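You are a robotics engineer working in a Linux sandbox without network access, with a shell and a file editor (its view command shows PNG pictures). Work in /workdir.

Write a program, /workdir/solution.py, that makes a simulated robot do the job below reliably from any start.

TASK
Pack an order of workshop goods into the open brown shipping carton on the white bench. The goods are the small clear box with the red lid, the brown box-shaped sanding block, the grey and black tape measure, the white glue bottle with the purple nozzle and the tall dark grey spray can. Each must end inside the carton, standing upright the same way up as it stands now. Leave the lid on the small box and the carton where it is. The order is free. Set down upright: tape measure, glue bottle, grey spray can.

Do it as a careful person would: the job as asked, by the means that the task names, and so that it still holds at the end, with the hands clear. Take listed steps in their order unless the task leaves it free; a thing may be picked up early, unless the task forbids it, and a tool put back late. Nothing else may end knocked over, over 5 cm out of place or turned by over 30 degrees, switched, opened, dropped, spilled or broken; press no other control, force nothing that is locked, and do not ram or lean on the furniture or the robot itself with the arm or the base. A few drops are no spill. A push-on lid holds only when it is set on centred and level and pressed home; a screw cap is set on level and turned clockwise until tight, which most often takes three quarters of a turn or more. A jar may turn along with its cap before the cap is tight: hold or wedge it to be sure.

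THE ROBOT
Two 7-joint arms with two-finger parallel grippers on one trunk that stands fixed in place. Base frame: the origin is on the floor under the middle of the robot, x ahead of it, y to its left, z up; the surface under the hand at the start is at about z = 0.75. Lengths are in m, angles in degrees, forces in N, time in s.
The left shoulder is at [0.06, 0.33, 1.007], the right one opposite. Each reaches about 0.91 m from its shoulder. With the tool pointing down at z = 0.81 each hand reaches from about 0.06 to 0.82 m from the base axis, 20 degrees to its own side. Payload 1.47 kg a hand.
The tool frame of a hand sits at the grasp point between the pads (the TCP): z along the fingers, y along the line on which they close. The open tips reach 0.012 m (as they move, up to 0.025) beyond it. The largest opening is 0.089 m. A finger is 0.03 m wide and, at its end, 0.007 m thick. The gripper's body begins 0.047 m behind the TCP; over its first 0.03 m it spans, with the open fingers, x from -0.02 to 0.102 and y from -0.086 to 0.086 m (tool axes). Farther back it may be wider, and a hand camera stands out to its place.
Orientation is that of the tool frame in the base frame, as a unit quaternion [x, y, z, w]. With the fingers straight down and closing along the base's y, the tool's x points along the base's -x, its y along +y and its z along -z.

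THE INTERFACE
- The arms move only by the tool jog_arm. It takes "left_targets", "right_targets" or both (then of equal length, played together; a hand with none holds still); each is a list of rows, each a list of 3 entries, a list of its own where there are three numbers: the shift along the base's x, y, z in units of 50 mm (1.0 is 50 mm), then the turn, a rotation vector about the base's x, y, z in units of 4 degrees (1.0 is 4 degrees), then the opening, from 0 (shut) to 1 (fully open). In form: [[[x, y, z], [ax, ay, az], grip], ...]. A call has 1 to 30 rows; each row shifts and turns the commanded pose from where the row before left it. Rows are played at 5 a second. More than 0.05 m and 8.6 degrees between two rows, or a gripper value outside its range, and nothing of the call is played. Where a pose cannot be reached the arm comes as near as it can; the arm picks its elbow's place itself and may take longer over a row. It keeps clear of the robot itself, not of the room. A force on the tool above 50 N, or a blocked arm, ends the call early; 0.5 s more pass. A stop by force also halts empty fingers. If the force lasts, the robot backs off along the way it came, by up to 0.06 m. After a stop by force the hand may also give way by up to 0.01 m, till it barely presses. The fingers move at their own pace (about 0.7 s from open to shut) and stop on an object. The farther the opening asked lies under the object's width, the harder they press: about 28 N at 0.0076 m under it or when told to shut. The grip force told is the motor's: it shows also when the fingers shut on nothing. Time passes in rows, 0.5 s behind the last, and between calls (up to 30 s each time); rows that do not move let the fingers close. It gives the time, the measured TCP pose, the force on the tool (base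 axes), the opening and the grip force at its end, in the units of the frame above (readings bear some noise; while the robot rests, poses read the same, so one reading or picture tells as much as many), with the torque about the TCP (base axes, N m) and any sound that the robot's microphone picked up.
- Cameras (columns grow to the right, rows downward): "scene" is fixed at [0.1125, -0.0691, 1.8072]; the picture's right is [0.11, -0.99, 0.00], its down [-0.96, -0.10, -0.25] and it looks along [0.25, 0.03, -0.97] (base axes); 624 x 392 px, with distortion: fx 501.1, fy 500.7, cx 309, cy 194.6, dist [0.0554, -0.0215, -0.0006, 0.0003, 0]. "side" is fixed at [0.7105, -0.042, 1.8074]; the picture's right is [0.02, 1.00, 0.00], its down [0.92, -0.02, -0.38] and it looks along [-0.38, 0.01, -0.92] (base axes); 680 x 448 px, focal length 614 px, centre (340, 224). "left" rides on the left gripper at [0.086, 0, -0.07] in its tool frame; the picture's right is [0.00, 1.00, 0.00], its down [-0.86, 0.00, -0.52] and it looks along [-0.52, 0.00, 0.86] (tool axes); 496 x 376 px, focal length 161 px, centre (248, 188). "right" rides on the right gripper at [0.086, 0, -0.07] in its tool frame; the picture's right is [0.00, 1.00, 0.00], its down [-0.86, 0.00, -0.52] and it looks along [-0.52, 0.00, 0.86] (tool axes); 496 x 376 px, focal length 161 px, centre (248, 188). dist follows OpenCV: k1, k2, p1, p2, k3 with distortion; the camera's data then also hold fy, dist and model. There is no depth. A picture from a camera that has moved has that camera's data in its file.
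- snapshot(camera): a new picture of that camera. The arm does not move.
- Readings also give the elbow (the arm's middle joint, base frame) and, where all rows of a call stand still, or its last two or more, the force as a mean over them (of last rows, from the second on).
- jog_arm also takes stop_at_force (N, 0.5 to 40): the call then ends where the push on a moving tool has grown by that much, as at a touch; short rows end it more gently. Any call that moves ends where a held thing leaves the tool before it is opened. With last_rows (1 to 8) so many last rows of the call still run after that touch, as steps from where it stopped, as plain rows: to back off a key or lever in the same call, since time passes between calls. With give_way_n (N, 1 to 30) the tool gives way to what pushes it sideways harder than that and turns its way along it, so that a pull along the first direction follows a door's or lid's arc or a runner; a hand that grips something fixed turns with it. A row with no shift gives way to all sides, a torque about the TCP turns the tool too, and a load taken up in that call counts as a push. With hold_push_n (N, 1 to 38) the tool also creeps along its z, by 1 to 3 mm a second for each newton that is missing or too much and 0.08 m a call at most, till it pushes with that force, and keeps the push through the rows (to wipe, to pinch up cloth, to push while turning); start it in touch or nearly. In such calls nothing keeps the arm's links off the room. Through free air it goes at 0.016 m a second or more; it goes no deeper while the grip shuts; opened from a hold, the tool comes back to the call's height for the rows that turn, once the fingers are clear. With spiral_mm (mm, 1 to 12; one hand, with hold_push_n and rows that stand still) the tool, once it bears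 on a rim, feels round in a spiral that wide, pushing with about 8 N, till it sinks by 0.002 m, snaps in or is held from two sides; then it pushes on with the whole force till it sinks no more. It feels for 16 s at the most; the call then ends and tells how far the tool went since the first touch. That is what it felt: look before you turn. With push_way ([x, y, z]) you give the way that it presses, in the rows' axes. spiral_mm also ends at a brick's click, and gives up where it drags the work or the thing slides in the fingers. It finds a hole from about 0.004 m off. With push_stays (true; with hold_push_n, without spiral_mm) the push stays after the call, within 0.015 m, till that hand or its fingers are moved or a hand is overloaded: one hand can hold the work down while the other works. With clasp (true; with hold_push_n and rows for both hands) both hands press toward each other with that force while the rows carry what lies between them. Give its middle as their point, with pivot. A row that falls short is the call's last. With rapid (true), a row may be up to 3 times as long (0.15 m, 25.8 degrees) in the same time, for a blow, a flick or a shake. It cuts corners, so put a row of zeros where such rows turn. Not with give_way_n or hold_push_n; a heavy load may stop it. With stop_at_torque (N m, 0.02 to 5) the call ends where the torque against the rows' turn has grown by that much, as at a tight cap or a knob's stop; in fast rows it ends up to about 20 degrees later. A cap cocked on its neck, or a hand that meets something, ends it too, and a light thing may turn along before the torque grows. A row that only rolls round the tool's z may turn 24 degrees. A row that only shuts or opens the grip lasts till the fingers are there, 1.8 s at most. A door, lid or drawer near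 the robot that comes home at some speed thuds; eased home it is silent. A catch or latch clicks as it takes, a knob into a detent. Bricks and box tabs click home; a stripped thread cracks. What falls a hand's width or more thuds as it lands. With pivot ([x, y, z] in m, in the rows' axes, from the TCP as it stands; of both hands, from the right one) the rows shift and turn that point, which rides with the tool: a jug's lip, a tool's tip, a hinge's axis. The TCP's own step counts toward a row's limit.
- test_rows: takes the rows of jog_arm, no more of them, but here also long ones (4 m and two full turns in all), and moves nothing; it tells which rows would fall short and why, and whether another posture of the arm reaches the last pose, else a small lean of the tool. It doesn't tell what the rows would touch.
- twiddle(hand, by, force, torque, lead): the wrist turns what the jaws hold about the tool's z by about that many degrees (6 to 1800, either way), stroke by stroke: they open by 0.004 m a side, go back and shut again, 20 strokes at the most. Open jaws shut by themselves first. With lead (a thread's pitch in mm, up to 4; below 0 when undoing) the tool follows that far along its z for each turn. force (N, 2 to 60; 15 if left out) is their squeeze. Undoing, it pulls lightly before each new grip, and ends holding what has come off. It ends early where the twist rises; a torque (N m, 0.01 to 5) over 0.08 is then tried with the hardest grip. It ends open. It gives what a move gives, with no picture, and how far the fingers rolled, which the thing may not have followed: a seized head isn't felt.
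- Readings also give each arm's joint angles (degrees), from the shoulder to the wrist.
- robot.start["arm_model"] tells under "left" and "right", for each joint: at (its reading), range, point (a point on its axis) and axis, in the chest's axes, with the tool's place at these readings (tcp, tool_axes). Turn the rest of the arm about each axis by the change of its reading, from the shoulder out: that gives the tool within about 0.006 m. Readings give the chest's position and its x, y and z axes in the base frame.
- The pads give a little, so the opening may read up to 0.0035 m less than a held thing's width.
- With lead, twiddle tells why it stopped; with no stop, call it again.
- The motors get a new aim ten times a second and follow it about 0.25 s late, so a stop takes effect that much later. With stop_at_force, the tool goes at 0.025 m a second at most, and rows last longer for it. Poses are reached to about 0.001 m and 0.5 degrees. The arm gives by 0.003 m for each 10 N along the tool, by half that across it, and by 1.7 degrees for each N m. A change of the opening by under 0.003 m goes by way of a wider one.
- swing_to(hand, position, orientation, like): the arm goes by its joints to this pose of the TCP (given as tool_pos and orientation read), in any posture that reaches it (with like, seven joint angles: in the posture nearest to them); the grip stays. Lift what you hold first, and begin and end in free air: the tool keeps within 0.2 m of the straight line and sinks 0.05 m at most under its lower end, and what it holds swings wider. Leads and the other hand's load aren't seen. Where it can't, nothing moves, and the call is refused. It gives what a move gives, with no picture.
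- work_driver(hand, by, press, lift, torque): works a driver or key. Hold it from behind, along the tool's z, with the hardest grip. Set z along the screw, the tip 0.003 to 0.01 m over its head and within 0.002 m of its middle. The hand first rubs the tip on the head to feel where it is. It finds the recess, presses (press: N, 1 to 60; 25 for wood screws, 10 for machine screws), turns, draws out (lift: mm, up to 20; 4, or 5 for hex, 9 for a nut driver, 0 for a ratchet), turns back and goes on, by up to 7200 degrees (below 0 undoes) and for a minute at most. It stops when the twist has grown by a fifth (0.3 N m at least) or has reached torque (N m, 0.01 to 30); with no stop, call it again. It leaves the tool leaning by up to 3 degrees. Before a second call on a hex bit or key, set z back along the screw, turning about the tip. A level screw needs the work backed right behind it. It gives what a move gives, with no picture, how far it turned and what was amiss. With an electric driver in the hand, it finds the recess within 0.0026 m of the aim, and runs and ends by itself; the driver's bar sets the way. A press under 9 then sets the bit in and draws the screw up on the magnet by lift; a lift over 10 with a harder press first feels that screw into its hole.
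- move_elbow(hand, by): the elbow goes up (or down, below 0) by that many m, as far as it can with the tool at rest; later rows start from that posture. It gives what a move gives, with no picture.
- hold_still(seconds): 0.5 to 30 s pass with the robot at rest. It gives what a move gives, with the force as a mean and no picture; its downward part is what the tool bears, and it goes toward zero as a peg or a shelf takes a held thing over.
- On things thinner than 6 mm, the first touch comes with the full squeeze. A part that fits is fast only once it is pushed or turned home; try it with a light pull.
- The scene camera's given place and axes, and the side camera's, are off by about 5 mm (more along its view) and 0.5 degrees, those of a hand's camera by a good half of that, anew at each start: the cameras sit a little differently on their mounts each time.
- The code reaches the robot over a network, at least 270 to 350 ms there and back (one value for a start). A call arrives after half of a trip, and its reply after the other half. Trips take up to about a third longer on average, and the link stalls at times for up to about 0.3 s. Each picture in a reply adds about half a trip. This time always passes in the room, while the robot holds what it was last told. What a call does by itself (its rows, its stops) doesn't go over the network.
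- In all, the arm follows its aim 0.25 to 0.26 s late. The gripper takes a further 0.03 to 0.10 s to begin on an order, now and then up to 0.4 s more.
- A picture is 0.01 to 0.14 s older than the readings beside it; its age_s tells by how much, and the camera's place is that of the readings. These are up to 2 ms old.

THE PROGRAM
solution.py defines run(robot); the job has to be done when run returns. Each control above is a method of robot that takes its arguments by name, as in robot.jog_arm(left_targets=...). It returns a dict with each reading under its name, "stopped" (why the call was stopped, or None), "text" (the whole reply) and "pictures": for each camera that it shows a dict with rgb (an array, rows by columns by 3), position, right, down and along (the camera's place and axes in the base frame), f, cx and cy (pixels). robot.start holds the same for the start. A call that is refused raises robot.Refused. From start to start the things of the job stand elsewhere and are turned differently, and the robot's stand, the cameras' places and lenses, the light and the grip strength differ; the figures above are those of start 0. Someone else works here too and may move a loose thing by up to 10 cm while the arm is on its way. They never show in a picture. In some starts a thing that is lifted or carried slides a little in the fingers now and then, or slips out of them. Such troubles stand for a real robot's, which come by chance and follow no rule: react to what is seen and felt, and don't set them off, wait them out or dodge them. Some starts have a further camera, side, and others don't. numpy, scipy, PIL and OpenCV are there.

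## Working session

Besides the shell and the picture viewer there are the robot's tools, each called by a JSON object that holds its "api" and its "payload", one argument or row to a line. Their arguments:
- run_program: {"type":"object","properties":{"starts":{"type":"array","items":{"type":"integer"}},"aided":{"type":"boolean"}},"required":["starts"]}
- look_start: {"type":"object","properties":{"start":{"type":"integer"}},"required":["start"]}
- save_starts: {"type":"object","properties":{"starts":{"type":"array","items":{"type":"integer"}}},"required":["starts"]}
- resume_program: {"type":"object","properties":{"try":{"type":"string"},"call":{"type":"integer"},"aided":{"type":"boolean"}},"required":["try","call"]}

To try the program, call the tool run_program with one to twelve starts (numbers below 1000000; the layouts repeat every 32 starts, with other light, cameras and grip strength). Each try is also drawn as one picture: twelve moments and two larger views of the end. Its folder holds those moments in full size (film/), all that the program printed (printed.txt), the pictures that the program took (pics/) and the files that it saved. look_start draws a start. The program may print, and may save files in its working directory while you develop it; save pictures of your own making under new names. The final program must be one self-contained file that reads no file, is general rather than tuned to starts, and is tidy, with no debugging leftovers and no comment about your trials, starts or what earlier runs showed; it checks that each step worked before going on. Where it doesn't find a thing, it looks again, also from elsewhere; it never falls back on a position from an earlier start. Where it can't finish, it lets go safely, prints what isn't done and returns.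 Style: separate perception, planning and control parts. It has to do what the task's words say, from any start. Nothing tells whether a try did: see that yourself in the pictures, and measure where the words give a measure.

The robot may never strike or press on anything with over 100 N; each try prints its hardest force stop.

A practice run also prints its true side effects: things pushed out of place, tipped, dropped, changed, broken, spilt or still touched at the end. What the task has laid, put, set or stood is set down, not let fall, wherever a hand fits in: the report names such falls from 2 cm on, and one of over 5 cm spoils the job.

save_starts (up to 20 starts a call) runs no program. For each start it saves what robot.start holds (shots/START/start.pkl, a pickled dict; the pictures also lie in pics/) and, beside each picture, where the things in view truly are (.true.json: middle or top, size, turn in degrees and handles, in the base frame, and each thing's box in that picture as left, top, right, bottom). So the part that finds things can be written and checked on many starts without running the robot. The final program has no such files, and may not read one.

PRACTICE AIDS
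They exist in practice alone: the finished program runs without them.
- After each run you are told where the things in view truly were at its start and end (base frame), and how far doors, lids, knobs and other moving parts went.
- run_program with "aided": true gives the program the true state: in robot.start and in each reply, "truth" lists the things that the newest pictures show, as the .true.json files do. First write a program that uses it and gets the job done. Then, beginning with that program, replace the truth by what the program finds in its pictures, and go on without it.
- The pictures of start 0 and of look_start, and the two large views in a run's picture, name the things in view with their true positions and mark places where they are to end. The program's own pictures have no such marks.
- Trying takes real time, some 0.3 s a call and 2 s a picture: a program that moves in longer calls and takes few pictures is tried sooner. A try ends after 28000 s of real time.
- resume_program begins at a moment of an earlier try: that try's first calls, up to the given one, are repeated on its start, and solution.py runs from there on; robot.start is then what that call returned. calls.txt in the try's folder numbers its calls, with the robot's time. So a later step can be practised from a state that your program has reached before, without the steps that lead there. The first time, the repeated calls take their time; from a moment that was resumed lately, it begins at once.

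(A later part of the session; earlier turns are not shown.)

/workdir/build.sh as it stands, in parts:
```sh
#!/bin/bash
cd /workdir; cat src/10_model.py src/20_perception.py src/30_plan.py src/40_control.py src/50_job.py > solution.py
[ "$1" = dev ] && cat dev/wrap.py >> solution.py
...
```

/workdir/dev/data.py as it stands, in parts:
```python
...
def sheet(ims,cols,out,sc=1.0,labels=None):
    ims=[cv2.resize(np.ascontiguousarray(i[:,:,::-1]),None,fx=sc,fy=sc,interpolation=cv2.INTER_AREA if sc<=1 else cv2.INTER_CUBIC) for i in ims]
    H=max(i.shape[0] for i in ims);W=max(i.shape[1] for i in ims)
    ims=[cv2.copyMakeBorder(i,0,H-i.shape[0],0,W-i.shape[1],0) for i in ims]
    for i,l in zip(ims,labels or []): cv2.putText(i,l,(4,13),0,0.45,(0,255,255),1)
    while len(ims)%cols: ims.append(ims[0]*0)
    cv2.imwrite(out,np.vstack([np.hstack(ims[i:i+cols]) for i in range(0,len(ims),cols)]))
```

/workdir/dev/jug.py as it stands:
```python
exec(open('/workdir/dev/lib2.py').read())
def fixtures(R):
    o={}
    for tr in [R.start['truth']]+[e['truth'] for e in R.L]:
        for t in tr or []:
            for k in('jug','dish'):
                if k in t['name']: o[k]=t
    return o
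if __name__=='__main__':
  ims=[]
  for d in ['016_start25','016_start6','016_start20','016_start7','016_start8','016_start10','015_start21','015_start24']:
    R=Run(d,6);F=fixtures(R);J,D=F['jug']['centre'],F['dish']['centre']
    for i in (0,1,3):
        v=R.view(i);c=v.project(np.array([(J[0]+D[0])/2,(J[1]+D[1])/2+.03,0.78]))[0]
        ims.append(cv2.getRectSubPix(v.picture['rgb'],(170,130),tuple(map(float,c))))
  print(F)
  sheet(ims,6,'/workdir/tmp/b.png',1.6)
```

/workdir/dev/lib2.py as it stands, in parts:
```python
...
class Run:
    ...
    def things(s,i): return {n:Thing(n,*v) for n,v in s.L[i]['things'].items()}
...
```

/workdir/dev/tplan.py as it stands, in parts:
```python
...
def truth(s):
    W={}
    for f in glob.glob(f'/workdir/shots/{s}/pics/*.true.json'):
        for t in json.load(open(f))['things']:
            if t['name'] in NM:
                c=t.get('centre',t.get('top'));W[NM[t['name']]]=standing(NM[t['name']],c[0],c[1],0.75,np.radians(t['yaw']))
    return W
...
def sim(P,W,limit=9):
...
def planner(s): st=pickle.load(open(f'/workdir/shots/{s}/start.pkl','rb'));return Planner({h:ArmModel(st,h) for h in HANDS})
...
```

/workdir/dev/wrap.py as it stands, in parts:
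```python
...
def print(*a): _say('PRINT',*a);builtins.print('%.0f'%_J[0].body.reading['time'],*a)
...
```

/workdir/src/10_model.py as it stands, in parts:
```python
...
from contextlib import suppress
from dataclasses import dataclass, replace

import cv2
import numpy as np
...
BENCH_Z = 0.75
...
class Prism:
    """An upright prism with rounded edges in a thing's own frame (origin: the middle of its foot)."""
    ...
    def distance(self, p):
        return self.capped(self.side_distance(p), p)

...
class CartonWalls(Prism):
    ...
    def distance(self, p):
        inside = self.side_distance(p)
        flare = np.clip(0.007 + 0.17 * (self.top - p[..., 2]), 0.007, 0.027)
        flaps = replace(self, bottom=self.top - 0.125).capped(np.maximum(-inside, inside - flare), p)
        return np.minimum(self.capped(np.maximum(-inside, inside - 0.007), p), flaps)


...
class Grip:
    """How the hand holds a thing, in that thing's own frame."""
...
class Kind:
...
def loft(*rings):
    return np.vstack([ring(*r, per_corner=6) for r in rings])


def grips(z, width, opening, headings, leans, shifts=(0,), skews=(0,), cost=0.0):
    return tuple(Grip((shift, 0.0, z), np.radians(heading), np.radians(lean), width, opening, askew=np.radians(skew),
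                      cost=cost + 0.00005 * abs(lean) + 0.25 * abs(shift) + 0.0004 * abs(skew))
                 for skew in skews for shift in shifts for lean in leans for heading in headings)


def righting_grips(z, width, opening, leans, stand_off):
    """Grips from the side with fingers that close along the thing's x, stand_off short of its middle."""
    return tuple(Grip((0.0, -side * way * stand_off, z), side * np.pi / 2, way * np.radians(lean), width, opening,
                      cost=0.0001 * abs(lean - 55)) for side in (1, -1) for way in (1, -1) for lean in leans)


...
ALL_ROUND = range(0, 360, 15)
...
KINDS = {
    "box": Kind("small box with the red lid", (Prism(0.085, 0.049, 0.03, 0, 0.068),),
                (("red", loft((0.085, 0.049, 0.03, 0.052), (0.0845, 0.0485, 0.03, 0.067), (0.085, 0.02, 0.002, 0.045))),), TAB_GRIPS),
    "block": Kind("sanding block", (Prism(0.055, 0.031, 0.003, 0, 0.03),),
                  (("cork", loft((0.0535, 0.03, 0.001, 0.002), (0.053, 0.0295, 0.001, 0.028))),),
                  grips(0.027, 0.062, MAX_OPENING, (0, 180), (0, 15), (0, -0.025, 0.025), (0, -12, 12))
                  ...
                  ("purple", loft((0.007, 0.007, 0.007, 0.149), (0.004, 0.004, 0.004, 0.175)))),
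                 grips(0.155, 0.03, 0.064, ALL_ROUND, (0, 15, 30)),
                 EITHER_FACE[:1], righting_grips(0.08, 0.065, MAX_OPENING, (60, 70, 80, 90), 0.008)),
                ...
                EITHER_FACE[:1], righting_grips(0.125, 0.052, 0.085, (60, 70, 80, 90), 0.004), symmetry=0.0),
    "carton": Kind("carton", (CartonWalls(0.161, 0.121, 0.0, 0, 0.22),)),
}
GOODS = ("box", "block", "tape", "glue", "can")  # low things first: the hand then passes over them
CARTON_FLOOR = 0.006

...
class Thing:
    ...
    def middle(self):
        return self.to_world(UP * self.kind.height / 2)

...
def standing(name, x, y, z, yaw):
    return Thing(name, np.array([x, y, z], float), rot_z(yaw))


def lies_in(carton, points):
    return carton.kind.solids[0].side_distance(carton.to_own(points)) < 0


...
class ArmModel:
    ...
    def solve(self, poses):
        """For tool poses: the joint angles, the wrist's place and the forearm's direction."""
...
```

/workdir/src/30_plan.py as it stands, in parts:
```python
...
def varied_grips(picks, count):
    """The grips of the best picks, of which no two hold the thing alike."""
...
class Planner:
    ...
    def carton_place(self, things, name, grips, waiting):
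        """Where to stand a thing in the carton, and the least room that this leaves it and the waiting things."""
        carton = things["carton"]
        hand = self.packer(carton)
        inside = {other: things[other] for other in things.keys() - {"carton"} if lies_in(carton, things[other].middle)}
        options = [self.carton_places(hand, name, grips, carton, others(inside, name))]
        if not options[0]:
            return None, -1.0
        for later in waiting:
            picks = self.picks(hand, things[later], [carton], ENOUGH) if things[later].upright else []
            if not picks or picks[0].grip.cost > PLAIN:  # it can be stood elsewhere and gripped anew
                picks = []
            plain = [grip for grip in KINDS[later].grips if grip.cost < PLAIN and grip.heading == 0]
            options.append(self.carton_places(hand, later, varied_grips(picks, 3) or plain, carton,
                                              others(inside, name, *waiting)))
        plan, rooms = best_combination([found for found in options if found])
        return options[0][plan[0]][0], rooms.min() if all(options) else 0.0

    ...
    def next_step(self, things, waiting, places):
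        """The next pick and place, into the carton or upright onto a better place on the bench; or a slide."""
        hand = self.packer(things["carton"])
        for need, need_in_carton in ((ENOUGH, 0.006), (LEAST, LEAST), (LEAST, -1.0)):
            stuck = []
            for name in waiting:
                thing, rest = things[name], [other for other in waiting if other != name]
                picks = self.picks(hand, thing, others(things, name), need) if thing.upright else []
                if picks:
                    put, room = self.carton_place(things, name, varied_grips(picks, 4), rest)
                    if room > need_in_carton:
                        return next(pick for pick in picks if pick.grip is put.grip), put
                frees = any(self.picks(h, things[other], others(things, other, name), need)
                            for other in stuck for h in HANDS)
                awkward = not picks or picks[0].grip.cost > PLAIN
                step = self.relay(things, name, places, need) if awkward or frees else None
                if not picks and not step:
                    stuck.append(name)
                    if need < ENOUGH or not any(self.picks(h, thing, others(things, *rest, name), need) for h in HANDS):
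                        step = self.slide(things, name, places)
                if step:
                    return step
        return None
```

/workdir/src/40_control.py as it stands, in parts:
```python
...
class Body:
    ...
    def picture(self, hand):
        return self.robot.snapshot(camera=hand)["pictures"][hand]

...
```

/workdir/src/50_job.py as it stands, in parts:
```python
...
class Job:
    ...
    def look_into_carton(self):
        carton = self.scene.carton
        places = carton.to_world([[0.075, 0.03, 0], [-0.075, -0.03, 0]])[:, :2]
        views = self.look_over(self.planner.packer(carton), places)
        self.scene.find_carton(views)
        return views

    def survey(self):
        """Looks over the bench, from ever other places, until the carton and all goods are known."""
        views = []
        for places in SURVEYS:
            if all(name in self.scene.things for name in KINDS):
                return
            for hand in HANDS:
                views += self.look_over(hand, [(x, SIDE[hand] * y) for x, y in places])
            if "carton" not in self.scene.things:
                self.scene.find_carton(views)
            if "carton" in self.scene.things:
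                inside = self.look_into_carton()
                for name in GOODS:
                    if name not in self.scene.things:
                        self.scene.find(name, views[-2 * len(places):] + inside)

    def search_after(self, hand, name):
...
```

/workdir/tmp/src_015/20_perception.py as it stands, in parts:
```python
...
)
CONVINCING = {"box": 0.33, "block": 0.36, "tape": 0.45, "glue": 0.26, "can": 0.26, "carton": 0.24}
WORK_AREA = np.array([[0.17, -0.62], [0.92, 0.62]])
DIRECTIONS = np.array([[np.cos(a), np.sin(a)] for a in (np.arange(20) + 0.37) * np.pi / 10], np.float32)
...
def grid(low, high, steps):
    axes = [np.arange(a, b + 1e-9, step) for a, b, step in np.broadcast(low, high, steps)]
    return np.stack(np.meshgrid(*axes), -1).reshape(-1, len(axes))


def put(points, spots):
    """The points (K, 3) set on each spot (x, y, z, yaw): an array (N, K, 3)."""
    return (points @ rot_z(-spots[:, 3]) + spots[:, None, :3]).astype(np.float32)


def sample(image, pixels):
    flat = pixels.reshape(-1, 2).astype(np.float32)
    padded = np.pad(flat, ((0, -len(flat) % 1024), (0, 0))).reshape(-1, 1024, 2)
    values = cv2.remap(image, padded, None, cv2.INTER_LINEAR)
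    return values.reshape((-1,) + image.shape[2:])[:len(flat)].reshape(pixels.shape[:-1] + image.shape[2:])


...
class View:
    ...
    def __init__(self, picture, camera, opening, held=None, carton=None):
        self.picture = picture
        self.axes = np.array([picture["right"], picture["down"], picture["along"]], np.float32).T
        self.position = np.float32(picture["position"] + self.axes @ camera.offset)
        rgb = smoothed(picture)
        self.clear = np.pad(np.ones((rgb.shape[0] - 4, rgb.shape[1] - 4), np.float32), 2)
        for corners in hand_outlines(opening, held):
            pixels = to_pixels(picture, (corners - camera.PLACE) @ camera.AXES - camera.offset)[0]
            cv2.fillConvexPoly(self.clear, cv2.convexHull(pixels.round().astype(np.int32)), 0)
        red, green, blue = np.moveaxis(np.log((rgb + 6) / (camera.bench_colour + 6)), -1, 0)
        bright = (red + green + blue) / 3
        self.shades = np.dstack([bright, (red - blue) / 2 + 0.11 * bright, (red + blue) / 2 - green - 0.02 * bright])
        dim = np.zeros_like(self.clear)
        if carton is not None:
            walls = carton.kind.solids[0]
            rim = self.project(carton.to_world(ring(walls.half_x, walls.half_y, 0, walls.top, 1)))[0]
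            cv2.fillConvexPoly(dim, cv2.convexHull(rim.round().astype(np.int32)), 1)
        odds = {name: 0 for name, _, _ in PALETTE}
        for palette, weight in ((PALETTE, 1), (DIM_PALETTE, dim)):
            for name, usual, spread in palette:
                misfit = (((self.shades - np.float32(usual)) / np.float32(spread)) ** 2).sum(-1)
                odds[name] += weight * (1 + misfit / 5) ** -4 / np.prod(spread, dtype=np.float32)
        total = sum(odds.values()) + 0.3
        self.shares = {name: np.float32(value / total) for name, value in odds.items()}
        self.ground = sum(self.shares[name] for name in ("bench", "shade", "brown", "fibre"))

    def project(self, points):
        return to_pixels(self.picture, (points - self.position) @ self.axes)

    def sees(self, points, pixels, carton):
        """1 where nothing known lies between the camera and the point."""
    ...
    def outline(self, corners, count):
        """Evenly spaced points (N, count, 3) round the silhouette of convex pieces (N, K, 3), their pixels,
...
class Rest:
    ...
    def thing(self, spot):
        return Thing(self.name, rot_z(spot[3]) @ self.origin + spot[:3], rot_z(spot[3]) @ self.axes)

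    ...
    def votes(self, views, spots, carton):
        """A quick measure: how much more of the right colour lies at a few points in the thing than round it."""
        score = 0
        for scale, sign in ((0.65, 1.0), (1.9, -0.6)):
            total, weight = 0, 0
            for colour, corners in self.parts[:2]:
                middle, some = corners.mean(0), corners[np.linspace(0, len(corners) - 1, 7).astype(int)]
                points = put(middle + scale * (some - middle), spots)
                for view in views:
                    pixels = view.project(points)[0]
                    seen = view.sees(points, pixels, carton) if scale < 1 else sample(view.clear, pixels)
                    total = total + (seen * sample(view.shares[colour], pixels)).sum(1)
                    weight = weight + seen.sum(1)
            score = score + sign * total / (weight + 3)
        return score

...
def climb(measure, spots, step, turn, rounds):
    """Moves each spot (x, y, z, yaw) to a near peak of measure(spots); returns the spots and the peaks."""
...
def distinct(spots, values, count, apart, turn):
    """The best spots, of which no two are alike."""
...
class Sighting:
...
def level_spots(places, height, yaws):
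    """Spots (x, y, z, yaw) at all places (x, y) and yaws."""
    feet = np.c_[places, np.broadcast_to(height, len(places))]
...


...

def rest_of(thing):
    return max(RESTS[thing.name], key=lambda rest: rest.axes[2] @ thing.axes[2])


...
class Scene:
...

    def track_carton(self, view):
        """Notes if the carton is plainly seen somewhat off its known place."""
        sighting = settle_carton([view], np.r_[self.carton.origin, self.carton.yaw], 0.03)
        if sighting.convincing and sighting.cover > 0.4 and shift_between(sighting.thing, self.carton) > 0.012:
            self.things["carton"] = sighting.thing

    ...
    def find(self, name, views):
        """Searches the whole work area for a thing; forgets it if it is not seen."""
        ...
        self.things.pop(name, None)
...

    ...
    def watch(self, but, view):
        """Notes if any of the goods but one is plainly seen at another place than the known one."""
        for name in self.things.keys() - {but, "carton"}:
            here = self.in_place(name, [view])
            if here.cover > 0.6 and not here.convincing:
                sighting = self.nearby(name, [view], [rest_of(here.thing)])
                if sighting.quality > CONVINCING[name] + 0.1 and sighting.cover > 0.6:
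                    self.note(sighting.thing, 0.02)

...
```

View /workdir/tmp/b.png

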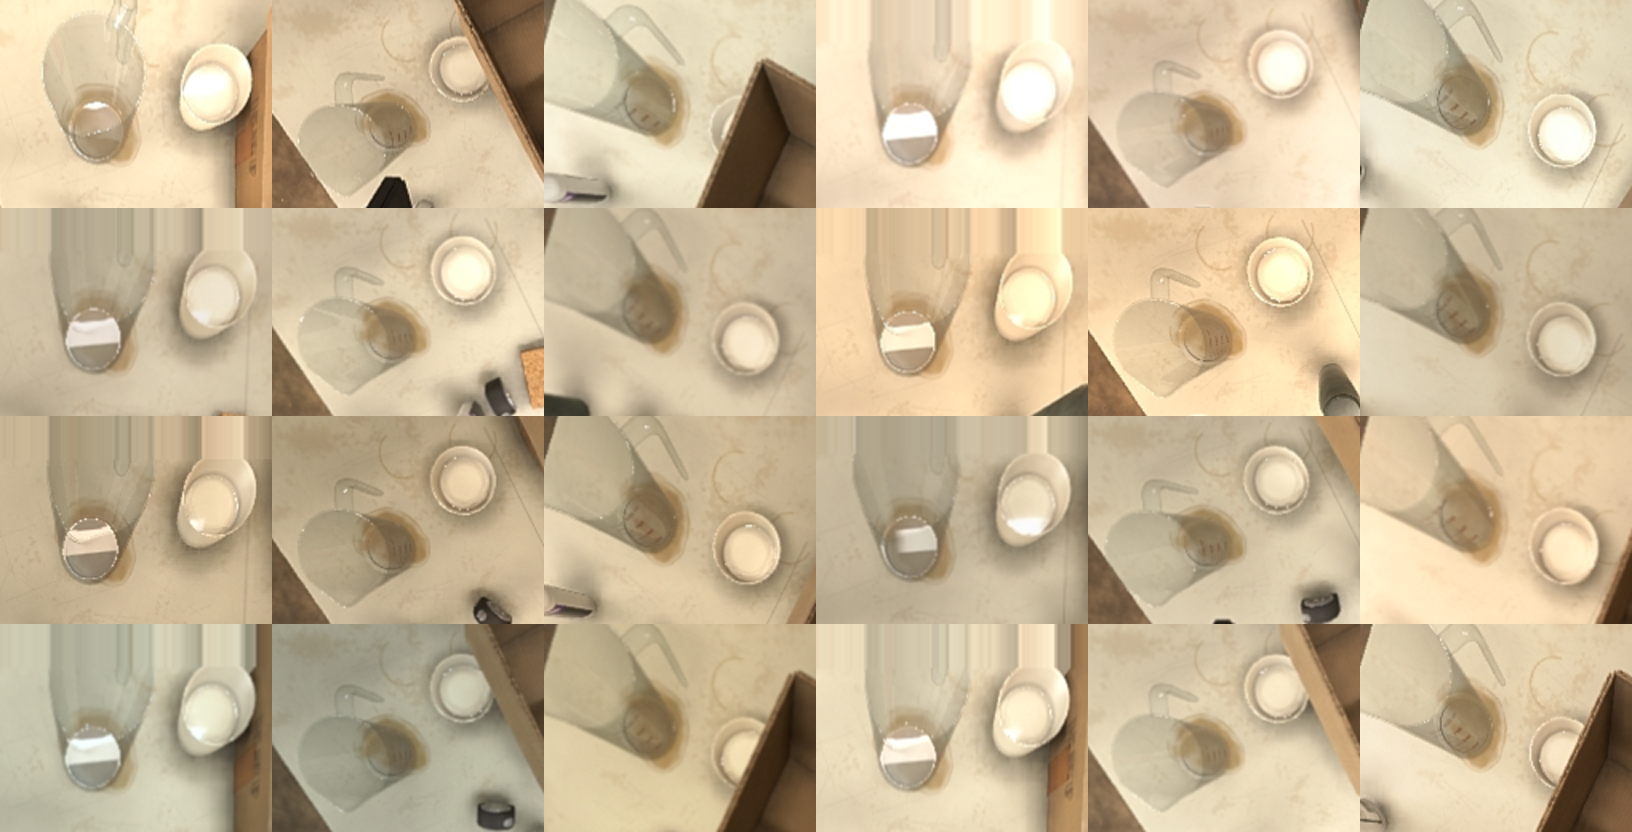

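```bash
cd /workdir; cat dev/tplan.py; python3 - <<'EOF'
p='src/10_model.py';s=open(p).read()
a=s.index('def grips(z,');b=s.index('def righting_grips')
s=s[:a]+'''def grips(z, width, opening, headings, leans, shifts=(0,), skews=(0,), stand_off=0.0, cost=0.0):
    """Grips from above; leaning fingers stop stand_off short of the thing's middle."""
    return tuple(Grip((shift - stand_off * np.sign(lean) * np.cos(heading), 0.0, z), heading, np.radians(lean),
                      width, opening, askew=np.radians(skew),
                      cost=cost + 0.00005 * abs(lean) + 0.25 * abs(shift) + 0.0004 * abs(skew))
                 for skew in skews for shift in shifts for lean in leans for heading in np.radians(headings))


'''+s[b:]
s=s.replace('''                 grips(0.155, 0.03, 0.064, ALL_ROUND, (0, 15, 30)),''','''                 grips(0.1, 0.042, 0.08, (0, 180), (30, 45, -35), skews=(0, -15, 15), stand_off=0.012, cost=-0.01)
                 + grips(0.15, 0.03, 0.064, ALL_ROUND, (0,)) + grips(0.154, 0.03, 0.064, ALL_ROUND, (15, 30)),''')
s=s.replace('''    "carton": Kind(''','''    "jug": Kind("clear jug", (Prism(0.054, 0.054, 0.054, 0, 0.07), Prism(0.064, 0.064, 0.064, 0.07, 0.146)),
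                (("clear", loft((0.042, 0.042, 0.042, 0), (0.06, 0.06, 0.06, 0.145))),)),
    "dish": Kind("white dish", (Prism(0.053, 0.053, 0.053, 0, 0.051),),
                 (("white", loft((0.04, 0.04, 0.04, 0), (0.051, 0.051, 0.051, 0.05))),)),
    "carton": Kind(''')
s=s.replace('''CARTON_FLOOR =''','''VESSELS = ("jug", "dish")  # these stay on the bench and are only in the way
CARTON_FLOOR =''')
open(p,'w').write(s)

p='src/20_perception.py';s=open(p).read()
s=s.replace('''def rest_of(thing):''','''def vessel_outline(name, views, spots, carton, slack):
    """Up to 1, how well a pale vessel's outline parts it from the bench: a clear one is darker, a white one lighter."""
    colour, corners = KINDS[name].parts[0]
    total, weight, count = 0, 0, 32
    for view in views:
        points, outward, _ = view.outline(put(corners, spots), count)
        pixels, scale = view.project(points)
        gap = np.maximum(slack * scale, 1.2)[..., None] * outward
        inner, outer = pixels - gap, pixels + gap
        seen = view.sees(points, outer, carton) * sample(view.clear, inner) / count
        lighter = sample(view.shades, inner)[..., 0] - sample(view.shades, outer)[..., 0]
        value = np.tanh(lighter / (0.06 if colour == "white" else -0.06))
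        value *= sample(view.pale, inner) * sample(view.pale, outer)
        total, weight = total + (seen * value).sum(1), weight + seen.sum(1)
    return total / (weight + 1)


def search_vessel(name, views, carton):
    spots = level_spots(grid(*WORK_AREA, 0.012), BENCH_Z, [0.0])
    spots = distinct(spots, vessel_outline(name, views, spots, carton, 0.008), 8, 0.03, 1)
    for slack in (0.005, 0.003):
        spots, values = climb(lambda s: vessel_outline(name, views, s, carton, slack), spots, 0.6 * slack, 0, 5)
    return Sighting(standing(name, *spots[values.argmax()]), values.max(), len(views))


def rest_of(thing):''')
s=s.replace('''        self.ground = sum(self.shares[name] for name in ("bench", "shade", "brown", "fibre"))
''','''        self.ground = sum(self.shares[name] for name in ("bench", "shade", "brown", "fibre"))
        self.pale = sum(self.shares[name] for name in ("bench", "shade", "white"))
''')
s=s.replace('''            pixels = view.project(points)[0]
            share = view.shares["bench"] + view.shares["shade"] + view.shares["white"]
            bare |= view.sees(points, pixels, self.carton) * sample(share, pixels) > 0.6''','''            pixels = view.project(points)[0]
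            bare |= view.sees(points, pixels, self.carton) * sample(view.pale, pixels) > 0.6''')
s=s.replace('''"can": 0.26, "carton": 0.24}''','''"can": 0.26,
              "jug": 0.3, "dish": 0.3, "carton": 0.24}''')
s=s.replace('''    def track_carton(self, view):''','''    def find_vessels(self, views):
        for name in VESSELS:
            sighting = search_vessel(name, views, self.carton)
            if sighting.convincing:
                self.things[name] = sighting.thing

    def track_carton(self, view):''')
s=s.replace('for name in self.things.keys() - {but, "carton"}:','for name in (name for name in GOODS if name != but and name in self.things):')
open(p,'w').write(s)
EOF
cat > dev/tjug.py <<'EOF'
__name__='x';exec(open('/workdir/dev/jug.py').read())
for d in sorted(glob.glob('/workdir/runs/01[456]*')):
    d=d.split('/')[-1]
    try: R=Run(d,7)
    except Exception: continue
    F=fixtures(R);V=[R.view(i) for i in range(6)];c=R.things(6)['carton'];o=d
    for n in VESSELS:
        t0=time.time();s=search_vessel(n,V,c);t=time.time()-t0
        spots=level_spots(grid(*WORK_AREA,0.012),BENCH_Z,[0.0]);spots=spots[np.linalg.norm(spots[:,:2]-F[n]['centre'][:2],axis=1)>0.07]
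        spots=distinct(spots,vessel_outline(n,V,spots,c,0.008),8,0.03,1)
        for sl in(.005,.003): spots,v=climb(lambda s:vessel_outline(n,V,s,c,sl),spots,.6*sl,0,5)
        o+='  %s e%s q%.2f alt%.2f %.1fs'%(n,((s.thing.origin[:2]-F[n]['centre'][:2])*1000).round(),s.quality,v.max(),t)
    print(o,flush=True)
EOF
python3 dev/tjug.py
```

```text
import pickle,json,glob,time,sys
for f in ('10_model','20_perception','30_plan'): exec(open(f'/workdir/src/{f}.py').read())
NM={'peg box':'box','sanding block':'block','tape measure':'tape','glue bottle':'glue','grey primer can':'can','carton':'carton','lid':'box'}
def truth(s):
    W={}
    for f in glob.glob(f'/workdir/shots/{s}/pics/*.true.json'):
        for t in json.load(open(f))['things']:
            if t['name'] in NM:
                c=t.get('centre',t.get('top'));W[NM[t['name']]]=standing(NM[t['name']],c[0],c[1],0.75,np.radians(t['yaw']))
    return W
PL=grid((0.31,-0.36,.75),(0.55,0.40,.75),0.02);PL=np.c_[PL,PL[:,0]-0.265]
def sim(P,W,limit=9):
    out=[]
    for i in range(limit):
        wait=[n for n in GOODS if not(W[n].upright and lies_in(W['carton'],W[n].origin))]
        if not wait: return out
        t=P.next_step(W,wait,PL)
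        if not t: return out+['STUCK']
        if isinstance(t,Slide):
            sh=(t.last[0]-t.first[0])[:3];n=t.thing.name;out.append('SLIDE %s %s lean %.0f'%(n,sh[:2].round(3),np.degrees(t.first[0,4])));W[n]=replace(t.thing,origin=t.thing.origin+sh);continue
        pk,put=t;n=pk.thing.name
        r=room_for(P.swept(put.hand,put.loaded[None],in_hand(n,put.grip),release_opening(put.grip))[0],others(W,n))[0]
        ok=P.route(pk.hand,pk.loaded[-1],put.loaded[-1],in_hand(n,pk.grip))[1]
        out.append('%s%s%s(%.0f,%.0f,%d°)%s'%(n,'' if pk.hand=='right' else '/L','' if lies_in(W['carton'],put.thing.origin) else '>bench',pk.room*1000,r*1000,round(np.degrees(pk.grip.lean)),'' if ok else '!route'));W[n]=put.thing
    return out+['LOOP']
def planner(s): st=pickle.load(open(f'/workdir/shots/{s}/start.pkl','rb'));return Planner({h:ArmModel(st,h) for h in HANDS})
if __name__=='__main__':
  for s in sys.argv[1:]:
    t0=time.time();print(s,*sim(planner(s),truth(s)),'%.0fs'%(time.time()-t0),flush=True)
014_start0  jug e[-14.   5.] q0.29 alt0.28 1.0s  dish e[-114.  -16.] q0.33 alt0.33 0.8s
014_start11  jug e[-11.   9.] q0.29 alt0.21 0.9s  dish e[-0.  1.] q0.42 alt0.24 0.8s
014_start17  jug e[-13.   6.] q0.34 alt0.21 0.9s  dish e[-299.  -40.] q0.24 alt0.24 0.8s
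014_start28  jug e[-16.  10.] q0.31 alt0.23 0.8s  dish e[-4.  5.] q0.45 alt0.21 0.8s
014_start5  jug e[-13.   7.] q0.37 alt0.25 1.0s  dish e[4. 3.] q0.33 alt0.27 0.8s
014_start9  jug e[-14.   8.] q0.28 alt0.28 0.8s  dish e[-2.  3.] q0.39 alt0.22 0.8s
015_start11  jug e[-11.   7.] q0.29 alt0.22 0.9s  dish e[5. 2.] q0.28 alt0.24 0.9s
015_start20  jug e[-12.   7.] q0.35 alt0.29 0.9s  dish e[5. 2.] q0.31 alt0.29 0.8s
015_start21  jug e[-12.   9.] q0.36 alt0.25 0.9s  dish e[-120.   31.] q0.30 alt0.30 0.9s
015_start24  jug e[-11.   4.] q0.33 alt0.23 0.8s  dish e[-286.  145.] q0.23 alt0.23 0.8s
015_start25  jug e[-17.   5.] q0.41 alt0.25 0.8s  dish e[-243.  124.] q0.28 alt0.28 0.8s
015_start26  jug e[-15.   6.] q0.30 alt0.28 0.8s  dish e[-2.  0.] q0.35 alt0.25 1.2s
015_start3  jug e[-12.   5.] q0.35 alt0.27 1.0s  dish e[ -85. -103.] q0.25 alt0.25 0.9s
015_start4  jug e[-12.   5.] q0.31 alt0.26 0.9s  dish e[-323.  256.] q0.24 alt0.24 0.8s
016_start10  jug e[-9.  8.] q0.37 alt0.28 0.9s  dish e[7. 1.] q0.37 alt0.26 1.0s
016_start20  jug e[-12.   9.] q0.37 alt0.29 0.9s  dish e[5. 2.] q0.32 alt0.30 0.8s
016_start25  jug e[-17.   7.] q0.41 alt0.26 0.8s  dish e[-245.  122.] q0.28 alt0.28 0.8s
016_start6  jug e[-14.   7.] q0.38 alt0.33 0.8s  dish e[-289.  261.] q0.31 alt0.31 0.8s
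016_start7  jug e[-14.   8.] q0.33 alt0.23 0.8s  dish e[2. 5.] q0.28 alt0.24 0.8s
016_start8  jug e[-13. -24.] q0.28 alt0.25 0.7s  dish e[4. 0.] q0.30 alt0.22 0.8s
```

```bash
cd /workdir; cat > dev/tjug2.py <<'EOF'
__name__='x';exec(open('/workdir/dev/jug.py').read())
D=[]
for d in sorted(glob.glob('/workdir/runs/01[456]*')):
    d=d.split('/')[-1]
    try: R=Run(d,7)
    except Exception: continue
    F=fixtures(R);D.append((d,[R.view(i) for i in range(6)],R.things(6),{n:np.r_[F[n]['centre'][:2],.75,0]+([-.013,.007,0,0] if n=='jug' else 0) for n in F}))
def prof(n,corners):
    A=[]
    for d,V,T,F in D:
        for v in V:
            pts,outw,_=v.outline(put(corners,F[n][None]),32);px,sc=v.project(pts);g=np.maximum(.003*sc,1.2)[...,None]*outw
            seen=v.sees(pts,px+g,T['carton'])*sample(v.clear,px-g)
            l=sample(v.shades,px-g)[...,0]-sample(v.shades,px+g)[...,0]
            A.append(np.tanh(l/.06)[seen>.9])
    A=np.concatenate(A);return '%5.2f/%.2f'%(A.mean(),np.abs(A).mean())
if __name__=='x' and len(sys.argv)>1:
  print('jug');
  for rb in(.036,.042,.048): print(rb,*[prof('jug',loft((rb,rb,rb,0),(r,r,r,.145))) for r in(.052,.055,.058,.061,.064)])
  print('dish circles, radii .028...056')
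  for z in(0,.01,.02,.03,.04,.05): print(z,*[prof('dish',loft((r,r,r,z))) for r in np.arange(.028,.057,.004)])
EOF
python3 dev/tjug2.py 1
```

```text
jug
0.036  0.23/0.51  0.11/0.56 -0.07/0.64 -0.17/0.67 -0.20/0.65
0.042  0.04/0.58 -0.15/0.63 -0.37/0.72 -0.47/0.77 -0.45/0.73
0.048 -0.30/0.68 -0.48/0.75 -0.64/0.84 -0.66/0.86 -0.60/0.81
dish circles, radii .028...056
0  0.36/0.40  0.48/0.52  0.60/0.63  0.60/0.70  0.44/0.73  0.25/0.75  0.07/0.77 -0.17/0.78
0.01  0.39/0.41  0.47/0.51  0.60/0.64  0.73/0.77  0.66/0.83  0.42/0.80 -0.01/0.80 -0.34/0.80
0.02  0.44/0.46  0.57/0.59  0.69/0.72  0.78/0.82  0.67/0.84  0.25/0.81 -0.17/0.80 -0.29/0.72
0.03  0.54/0.55  0.66/0.67  0.77/0.79  0.77/0.86  0.21/0.73 -0.24/0.79  0.07/0.72  0.08/0.68
0.04  0.59/0.63  0.60/0.68  0.54/0.72  0.37/0.74 -0.02/0.71 -0.21/0.71  0.15/0.76  0.38/0.75
0.05  0.43/0.59  0.38/0.61  0.31/0.60  0.15/0.62 -0.11/0.69 -0.20/0.78  0.40/0.83  0.59/0.71
```

```bash
cd /workdir; python3 - <<'EOF'
p='src/10_model.py';s=open(p).read()
s=s.replace('''(Prism(0.054, 0.054, 0.054, 0, 0.07), Prism(0.064, 0.064, 0.064, 0.07, 0.146)),
                (("clear", loft((0.042, 0.042, 0.042, 0), (0.06, 0.06, 0.06, 0.145))),)),''','''(Prism(0.055, 0.055, 0.055, 0, 0.07), Prism(0.062, 0.062, 0.062, 0.07, 0.146)),
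                (("clear", loft((0.051, 0.051, 0.051, 0), (0.059, 0.059, 0.059, 0.145))),)),''')
s=s.replace('''(("white", loft((0.04, 0.04, 0.04, 0), (0.051, 0.051, 0.051, 0.05))),)),''','''(("white", loft((0.04, 0.04, 0.04, 0.02))), ("white", loft((0.054, 0.054, 0.054, 0.05))))),''')
open(p,'w').write(s)
p='src/20_perception.py';s=open(p).read()
a=s.index('def vessel_outline');b=s.index('def rest_of(thing)')
s=s[:a]+'''def vessel_outline(name, views, spots, carton, slack):
    """Up to 1, how well a pale vessel's outlines show: what is clear looks darker inside, what is white lighter."""
    parts, total, weight, count = KINDS[name].parts, 0, 0, 32
    for view, (colour, corners) in product(views, parts):
        points, outward, _ = view.outline(put(corners, spots), count)
        pixels, scale = view.project(points)
        gap = np.maximum(slack * scale, 1.2)[..., None] * outward
        inner, outer = pixels - gap, pixels + gap
        seen = view.sees(points, outer, carton) * sample(view.clear, inner) / (count * len(parts))
        lighter = sample(view.shades, inner)[..., 0] - sample(view.shades, outer)[..., 0]
        value = np.tanh(lighter / (0.06 if colour == "white" else -0.06))
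        value *= sample(view.pale, inner) * sample(view.pale, outer)
        total, weight = total + (seen * value).sum(1), weight + seen.sum(1)
    return total / (weight + 1)


def search_vessel(name, views, things):
    """The best fit of a vessel wherever the known things leave room for it."""
    spots, carton = level_spots(grid(*WORK_AREA, 0.01), BENCH_Z, [0.0]), things["carton"]
    free = np.min([thing.distance(spots[:, :3]) for thing in things.values()], axis=0) > 0.05
    spots = spots[free & ~lies_in(carton, spots[:, :3])]
    spots = distinct(spots, vessel_outline(name, views, spots, carton, 0.006), 8, 0.03, 1)
    for slack in (0.005, 0.003):
        spots, values = climb(lambda s: vessel_outline(name, views, s, carton, slack), spots, 0.6 * slack, 0, 5)
    return Sighting(standing(name, *spots[values.argmax()]), values.max(), len(views))


'''+s[b:]
s=s.replace("search_vessel(name, views, self.carton)","search_vessel(name, views, self.things)")
open(p,'w').write(s)
p='src/10_model.py';s=open(p).read()
s=s.replace('from dataclasses import dataclass, replace\n','from dataclasses import dataclass, replace\nfrom itertools import product\n')
open(p,'w').write(s)
EOF
cat > dev/tjug.py <<'EOF'
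exec(open('/workdir/dev/tjug2.py').read())
for d,V,T,F in D:
    o=d;T=dict(T)
    for n in VESSELS:
        t0=time.time();s=search_vessel(n,V,T);t=time.time()-t0
        T[n]=standing(n,*F[n]);s2=search_vessel(n,V,T)
        o+='  %s e%s q%.2f alt%.2f %.1fs'%(n,((s.thing.origin[:2]-F[n][:2])*1000).round(),s.quality,s2.quality,t)
    print(o,flush=True)
EOF
python3 dev/tjug.py
```

```text
014_start0  jug e[-0.  0.] q0.43 alt0.23 1.8s  dish e[-1. -1.] q0.56 alt0.29 1.9s
014_start11  jug e[4. 1.] q0.39 alt0.16 0.9s  dish e[0. 0.] q0.57 alt0.25 1.4s
014_start17  jug e[-1. -2.] q0.46 alt0.24 1.4s  dish e[ 0. -1.] q0.48 alt0.23 1.5s
014_start28  jug e[-1.  1.] q0.44 alt0.20 1.1s  dish e[-1.  4.] q0.57 alt0.21 1.5s
014_start5  jug e[-0.  0.] q0.46 alt0.20 1.0s  dish e[0. 1.] q0.58 alt0.24 2.3s
014_start9  jug e[-0.  1.] q0.38 alt0.19 0.9s  dish e[-1.  0.] q0.59 alt0.21 1.5s
015_start11  jug e[3. 0.] q0.41 alt0.15 1.0s  dish e[0. 0.] q0.57 alt0.25 1.4s
015_start20  jug e[-0.  0.] q0.44 alt0.26 1.1s  dish e[-1.  2.] q0.55 alt0.26 1.4s
015_start21  jug e[-2.  1.] q0.46 alt0.20 0.9s  dish e[0. 2.] q0.52 alt0.26 1.5s
015_start24  jug e[4. 3.] q0.43 alt0.23 1.0s  dish e[0. 2.] q0.43 alt0.22 2.1s
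015_start25  jug e[-2.  1.] q0.41 alt0.19 1.0s  dish e[-3.  4.] q0.45 alt0.29 1.6s
015_start26  jug e[-1. -2.] q0.47 alt0.30 1.0s  dish e[-3.  0.] q0.55 alt0.19 1.3s
015_start3  jug e[-0. -1.] q0.42 alt0.23 0.9s  dish e[-1. -1.] q0.57 alt0.24 1.4s
015_start4  jug e[ 3. -1.] q0.37 alt0.17 0.9s  dish e[5. 1.] q0.40 alt0.19 1.4s
016_start10  jug e[1. 1.] q0.41 alt0.24 1.0s  dish e[2. 2.] q0.60 alt0.22 1.4s
016_start20  jug e[-0.  0.] q0.44 alt0.26 0.9s  dish e[-1.  2.] q0.56 alt0.25 1.5s
016_start25  jug e[-1.  1.] q0.43 alt0.18 0.9s  dish e[-3.  4.] q0.44 alt0.27 1.4s
016_start6  jug e[-2.  0.] q0.45 alt0.18 1.0s  dish e[-1.  0.] q0.54 alt0.27 1.4s
016_start7  jug e[-2.  1.] q0.45 alt0.22 0.8s  dish e[-1.  5.] q0.51 alt0.22 1.9s
016_start8  jug e[-2.  3.] q0.41 alt0.20 0.8s  dish e[-1.  0.] q0.53 alt0.21 1.3s
```

```bash
cd /workdir; python3 - <<'EOF'
p='src/20_perception.py';s=open(p).read()
s=s.replace('"jug": 0.3, "dish": 0.3,','"jug": 0.32, "dish": 0.34,')
s=s.replace('''        for name in VESSELS:
            sighting = search_vessel''','''        for name in (name for name in VESSELS if name not in self.things):
            sighting = search_vessel''')
open(p,'w').write(s)
p='src/50_job.py';s=open(p).read()
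s=s.replace('''            if all(name in self.scene.things for name in KINDS):''','''            if all(name in self.scene.things for name in GOODS):''')
s=s.replace('''                inside = self.look_into_carton()
                for name in GOODS:
                    if name not in self.scene.things:
                        self.scene.find(name, views[-2 * len(places):] + inside)
''','''                latest = views[-2 * len(places):] + self.look_into_carton()
                for name in GOODS:
                    if name not in self.scene.things:
                        self.scene.find(name, latest)
                self.scene.find_vessels(latest)
''')
open(p,'w').write(s)
p='src/30_plan.py';s=open(p).read()
s=s.replace('varied_grips(picks, 3)','varied_grips(picks, 3 if later != "glue" else 6)').replace('varied_grips(picks, 4)','varied_grips(picks, 6)')
open(p,'w').write(s)
p='dev/tplan.py';s=open(p).read()
s=s.replace("'lid':'box'}","'lid':'box','measuring jug':'jug','latex dish':'dish'}")
s=s.replace("    return W\n","    if 'jug' in W: W['jug']=replace(W['jug'],origin=W['jug'].origin+[-.013,.007,0])\n    return W\n")
s=s.replace("round(np.degrees(pk.grip.lean))","round(np.degrees(pk.grip.lean))+(1000 if n=='glue' and pk.grip.point[2]==0.1 else 0)*np.sign(pk.grip.lean)")
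open(p,'w').write(s)
EOF
(python3 dev/tplan.py 0 1 3 4 5 6 7 8 9 10 11 12 13 46 15 16 > tmp/p1.txt &  python3 dev/tplan.py 17 18 19 20 21 22 23 24 25 26 27 28 29 30 31 > tmp/p2.txt; wait); cat tmp/p1.txt tmp/p2.txt
```

```text
0 box(25,10,0°) block(25,16,0°) tape(19,17,0°) glue(24,16,-1035°) can(25,23,15°) 24s
1 box(25,10,0°) block(25,12,0°) tape(25,18,0°) glue(10,19,1030°) can(25,20,15°) 21s
3 box(25,16,0°) block(24,14,15°) tape(25,17,0°) glue/L>bench(25,32,1030°) glue(25,20,-1035°) can(25,22,0°) 31s
4 box(25,10,0°) block(23,15,0°) tape/L>bench(12,80,30°) tape(25,18,0°) glue/L>bench(25,83,1030°) glue(25,20,-1035°) can(25,20,0°) 44s
5 box(25,23,0°) block(25,14,0°) tape(25,12,30°) glue(25,19,1030°) can(25,20,0°) 33s
6 box(25,23,0°) block(25,14,0°) tape(25,12,30°) glue/L>bench(25,37,1030°) glue(25,14,1030°) can(25,18,30°) 24s
7 box(24,13,0°) block(25,11,0°) tape(25,15,0°) glue(25,21,-1035°) can(25,22,30°) 25s
8 box(25,13,0°) block(24,15,15°) tape(25,15,0°) glue(25,9,1045°) can(25,19,15°) 23s
9 box(24,10,0°) block(24,16,0°) tape(25,18,0°) glue(25,20,1045°) can(25,20,30°) 25s
10 box(25,23,0°) block(25,14,0°) tape(25,15,0°) glue(25,19,1030°) can(25,22,0°) 24s
11 box(25,13,0°) block(8,12,0°) tape(25,12,30°) glue(25,30,30°) can(25,20,15°) 23s
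12 box(25,13,0°) block(25,12,0°) tape(25,15,0°) glue(14,19,-1035°) can(25,22,30°) 20s
13 box(25,13,0°) block(25,12,0°) tape(25,14,-30°) glue(25,22,1045°) can(25,20,0°) 24s
46 box(25,16,0°) block(25,9,0°) tape(25,12,0°) glue(25,24,1045°)!route can(25,22,0°) 26s
15 box(25,10,0°) block(8,13,15°) tape(10,10,0°) glue(25,10,-1035°) can(25,20,0°) 27s
16 box(25,10,0°) block(18,16,0°) tape(25,18,0°) glue(25,20,30°) can(25,15,15°) 18s
17 box(25,16,0°) block(25,9,0°) tape(25,12,0°) glue(25,26,30°) can(25,20,15°) 18s
18 box(25,13,0°) block(25,12,0°) tape(25,12,30°) glue(25,24,30°) can(25,18,30°) 21s
19 box(25,23,0°) block(25,12,0°) tape(25,11,15°) glue(25,15,-1035°) can(25,21,0°) 25s
20 box(25,13,0°) block(25,14,15°) tape(16,9,-15°) glue(19,18,1045°) can(25,21,15°) 23s
21 box(25,16,0°) SLIDE block [-0.047  0.009] lean -17 block(23,14,0°) tape(25,16,0°) glue(25,19,1030°) can(25,22,30°) 37s
22 box(25,16,0°) block(17,10,0°) tape(25,15,0°) glue(25,24,1045°) can(25,22,30°) 23s
23 box(25,23,0°) block(25,14,0°) tape(22,13,0°) glue(25,20,-1035°) can(25,22,30°) 20s
24 box(25,23,0°) block(25,12,0°) tape(12,7,-15°) glue(25,19,1030°) can(25,18,15°) 21s
25 box(24,23,0°) SLIDE block [-0.028  0.08 ] lean -17 block(10,14,0°) tape(25,10,0°) glue(15,20,1045°)!route can(25,22,15°) 39s
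26 box(25,10,0°) block(20,18,15°) tape(25,14,-30°) glue(25,15,-1035°) can(25,21,0°) 30s
27 box(25,9,0°) block(25,10,0°) tape(25,18,15°) glue(16,15,-1035°) can(25,23,30°) 23s
28 box(25,23,0°) block(22,12,0°) tape(25,15,0°) glue(25,18,-1035°) can(25,15,15°) 24s
29 box(25,10,0°) block(21,12,0°) tape(25,16,0°) glue(25,15,1045°) can(25,22,30°) 18s
30 box(25,16,0°) block(25,9,0°) tape(25,12,0°) glue(25,15,-1035°) can(25,23,15°) 22s
31 block(25,24,-30°) box(25,9,0°) tape(21,7,15°) glue(25,20,-1035°) can(25,17,30°) 38s
```

```bash
cd /workdir; ls runs | tail -3; grep -n "varied_grips\|find_vessels" src/*.py; cat > dev/troute.py <<'EOF'
__name__='x';exec(open('/workdir/dev/tplan.py').read())
np.set_printoptions(precision=2,suppress=True,linewidth=200)
for s in ('46','25'):
    P=planner(s);W=truth(s);orig=P.route
    def route(hand,a,b,held=None):
        poses,ok=orig(hand,a,b,held)
        if not ok and held.name=='glue':
            print(s,a,b);print(np.degrees(np.unwrap(P.arms[hand].solve(poses)[0],axis=0))[::3].round())
        return poses,ok
    P.route=route;sim(P,W)
EOF
python3 dev/troute.py
```

```text
016_start7
016_start8
017_start10
src/20_perception.py:477:    def find_vessels(self, views):
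src/30_plan.py:88:def varied_grips(picks, count):
src/30_plan.py:291:            options.append(self.carton_places(hand, later, varied_grips(picks, 3 if later != "glue" else 6) or plain, carton,
src/30_plan.py:367:                    put, room = self.carton_place(things, name, varied_grips(picks, 6), rest)
src/50_job.py:105:                self.scene.find_vessels(latest)
46 [ 0.33  0.09  1.1  -3.07  0.79] [ 0.56 -0.29  1.1   4.19  0.79]
[[  38.   26.    0.   66.   35.  117. -125.]
 [  29.    2.    0.  101.   43.   91. -110.]
 [  25.  -19.    0.  125.   48.   65.  -88.]
 [  30.  -32.    0.  141.   35.   34.  -49.]
 [  30.  -35.    0.  145.  -18.   26.   23.]
 [  35.  -25.    0.  132.  -46.   52.   76.]
 [  35.   -6.    0.  111.  -46.   81.  102.]
 [  28.   17.    0.   80.  -39.  107.  119.]]
25 [0.41 0.29 1.1  2.16 0.79] [ 0.51 -0.19  1.1   4.19  0.79]
[[ 48.  29.   0.  68.  44.  68. -78.]
 [ 50.   8.   0. 101.  39.  38. -57.]
 [ 51.  -2.   0. 118.   3.  20.  -4.]
 [ 51.  -7.   0. 119. -39.  33.  55.]
 [ 55.  -5.   0. 112. -48.  59.  84.]
 [ 54.   3.   0. 100. -45.  82. 102.]
 [ 48.  14.   0.  84. -40. 103. 116.]
 [ 39.  27.   0.  64. -33. 121. 129.]]
```

```bash
cd /workdir; python3 - <<'EOF'
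p='src/30_plan.py';s=open(p).read()
s=s.replace('varied_grips(picks, 3 if later != "glue" else 6)','varied_grips(picks)').replace('varied_grips(picks, 6)','varied_grips(picks)').replace('def varied_grips(picks, count):','def varied_grips(picks, count=6):')
open(p,'w').write(s)
EOF
cat > dev/crop.py <<'EOF'
exec(open('/workdir/dev/lib2.py').read())
ims=[];R={};n=sys.argv[2];size=float(sys.argv[3])
for a in sys.argv[4:]:
    d,I=a.split(':')
    if d not in R: R[d]=Run(d,400)
    for i in I.split(','):
        i=int(i);v=R[d].view(i);t=R[d].L[i]['T'][n];c,sc=v.project(np.array(t['centre']));w=int(min(size*sc,240))
        im=cv2.resize(cv2.getRectSubPix(v.picture['rgb'],(w,w),tuple(map(float,c))),(220,220),interpolation=cv2.INTER_CUBIC)
        im=np.uint8(255*(im/255)**0.7);cv2.putText(im,'%s:%d t%d'%(d[9:],i,t['tilt']),(4,14),0,.5,(255,0,0),1);ims.append(im)
sheet(ims,7,'/workdir/tmp/'+sys.argv[1]+'.png')
EOF
grep "pic" runs/016_start25/log.txt | awk '$1>=300 && $1<=450' | cut -c1-60 | tr '\n' ';'; python3 dev/crop.py c tape 0.14 016_start25:0,2,3,25,26,27,28,29,31,32,33,34,36,42 016_start7:0,1,2,3 015_start20:0,1,3
```

```text
304   pic 22 right transfer<take<pack;312   pic 23 right hover<close_on<transfer;319   pic 24 right hover<close_on<transfer;330   pic 25 right hover<close_on<transfer;339   pic 26 right close_on<transfer<take;344   pic 27 right close_on<transfer<take;362   pic 28 right look_over<search_after<take;367   pic 29 right look_over<search_after<take;372   pic 30 right look_over<look_into_carton<search_after;377   pic 31 right look_over<look_into_carton<search_after;393   pic 32 right hover<close_on<transfer;404   pic 33 right close_on<transfer<take;409   pic 34 right close_on<transfer<take;429   pic 35 right check_place<set_down<transfer;447   pic 36 right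 transfer<take<pack;
```

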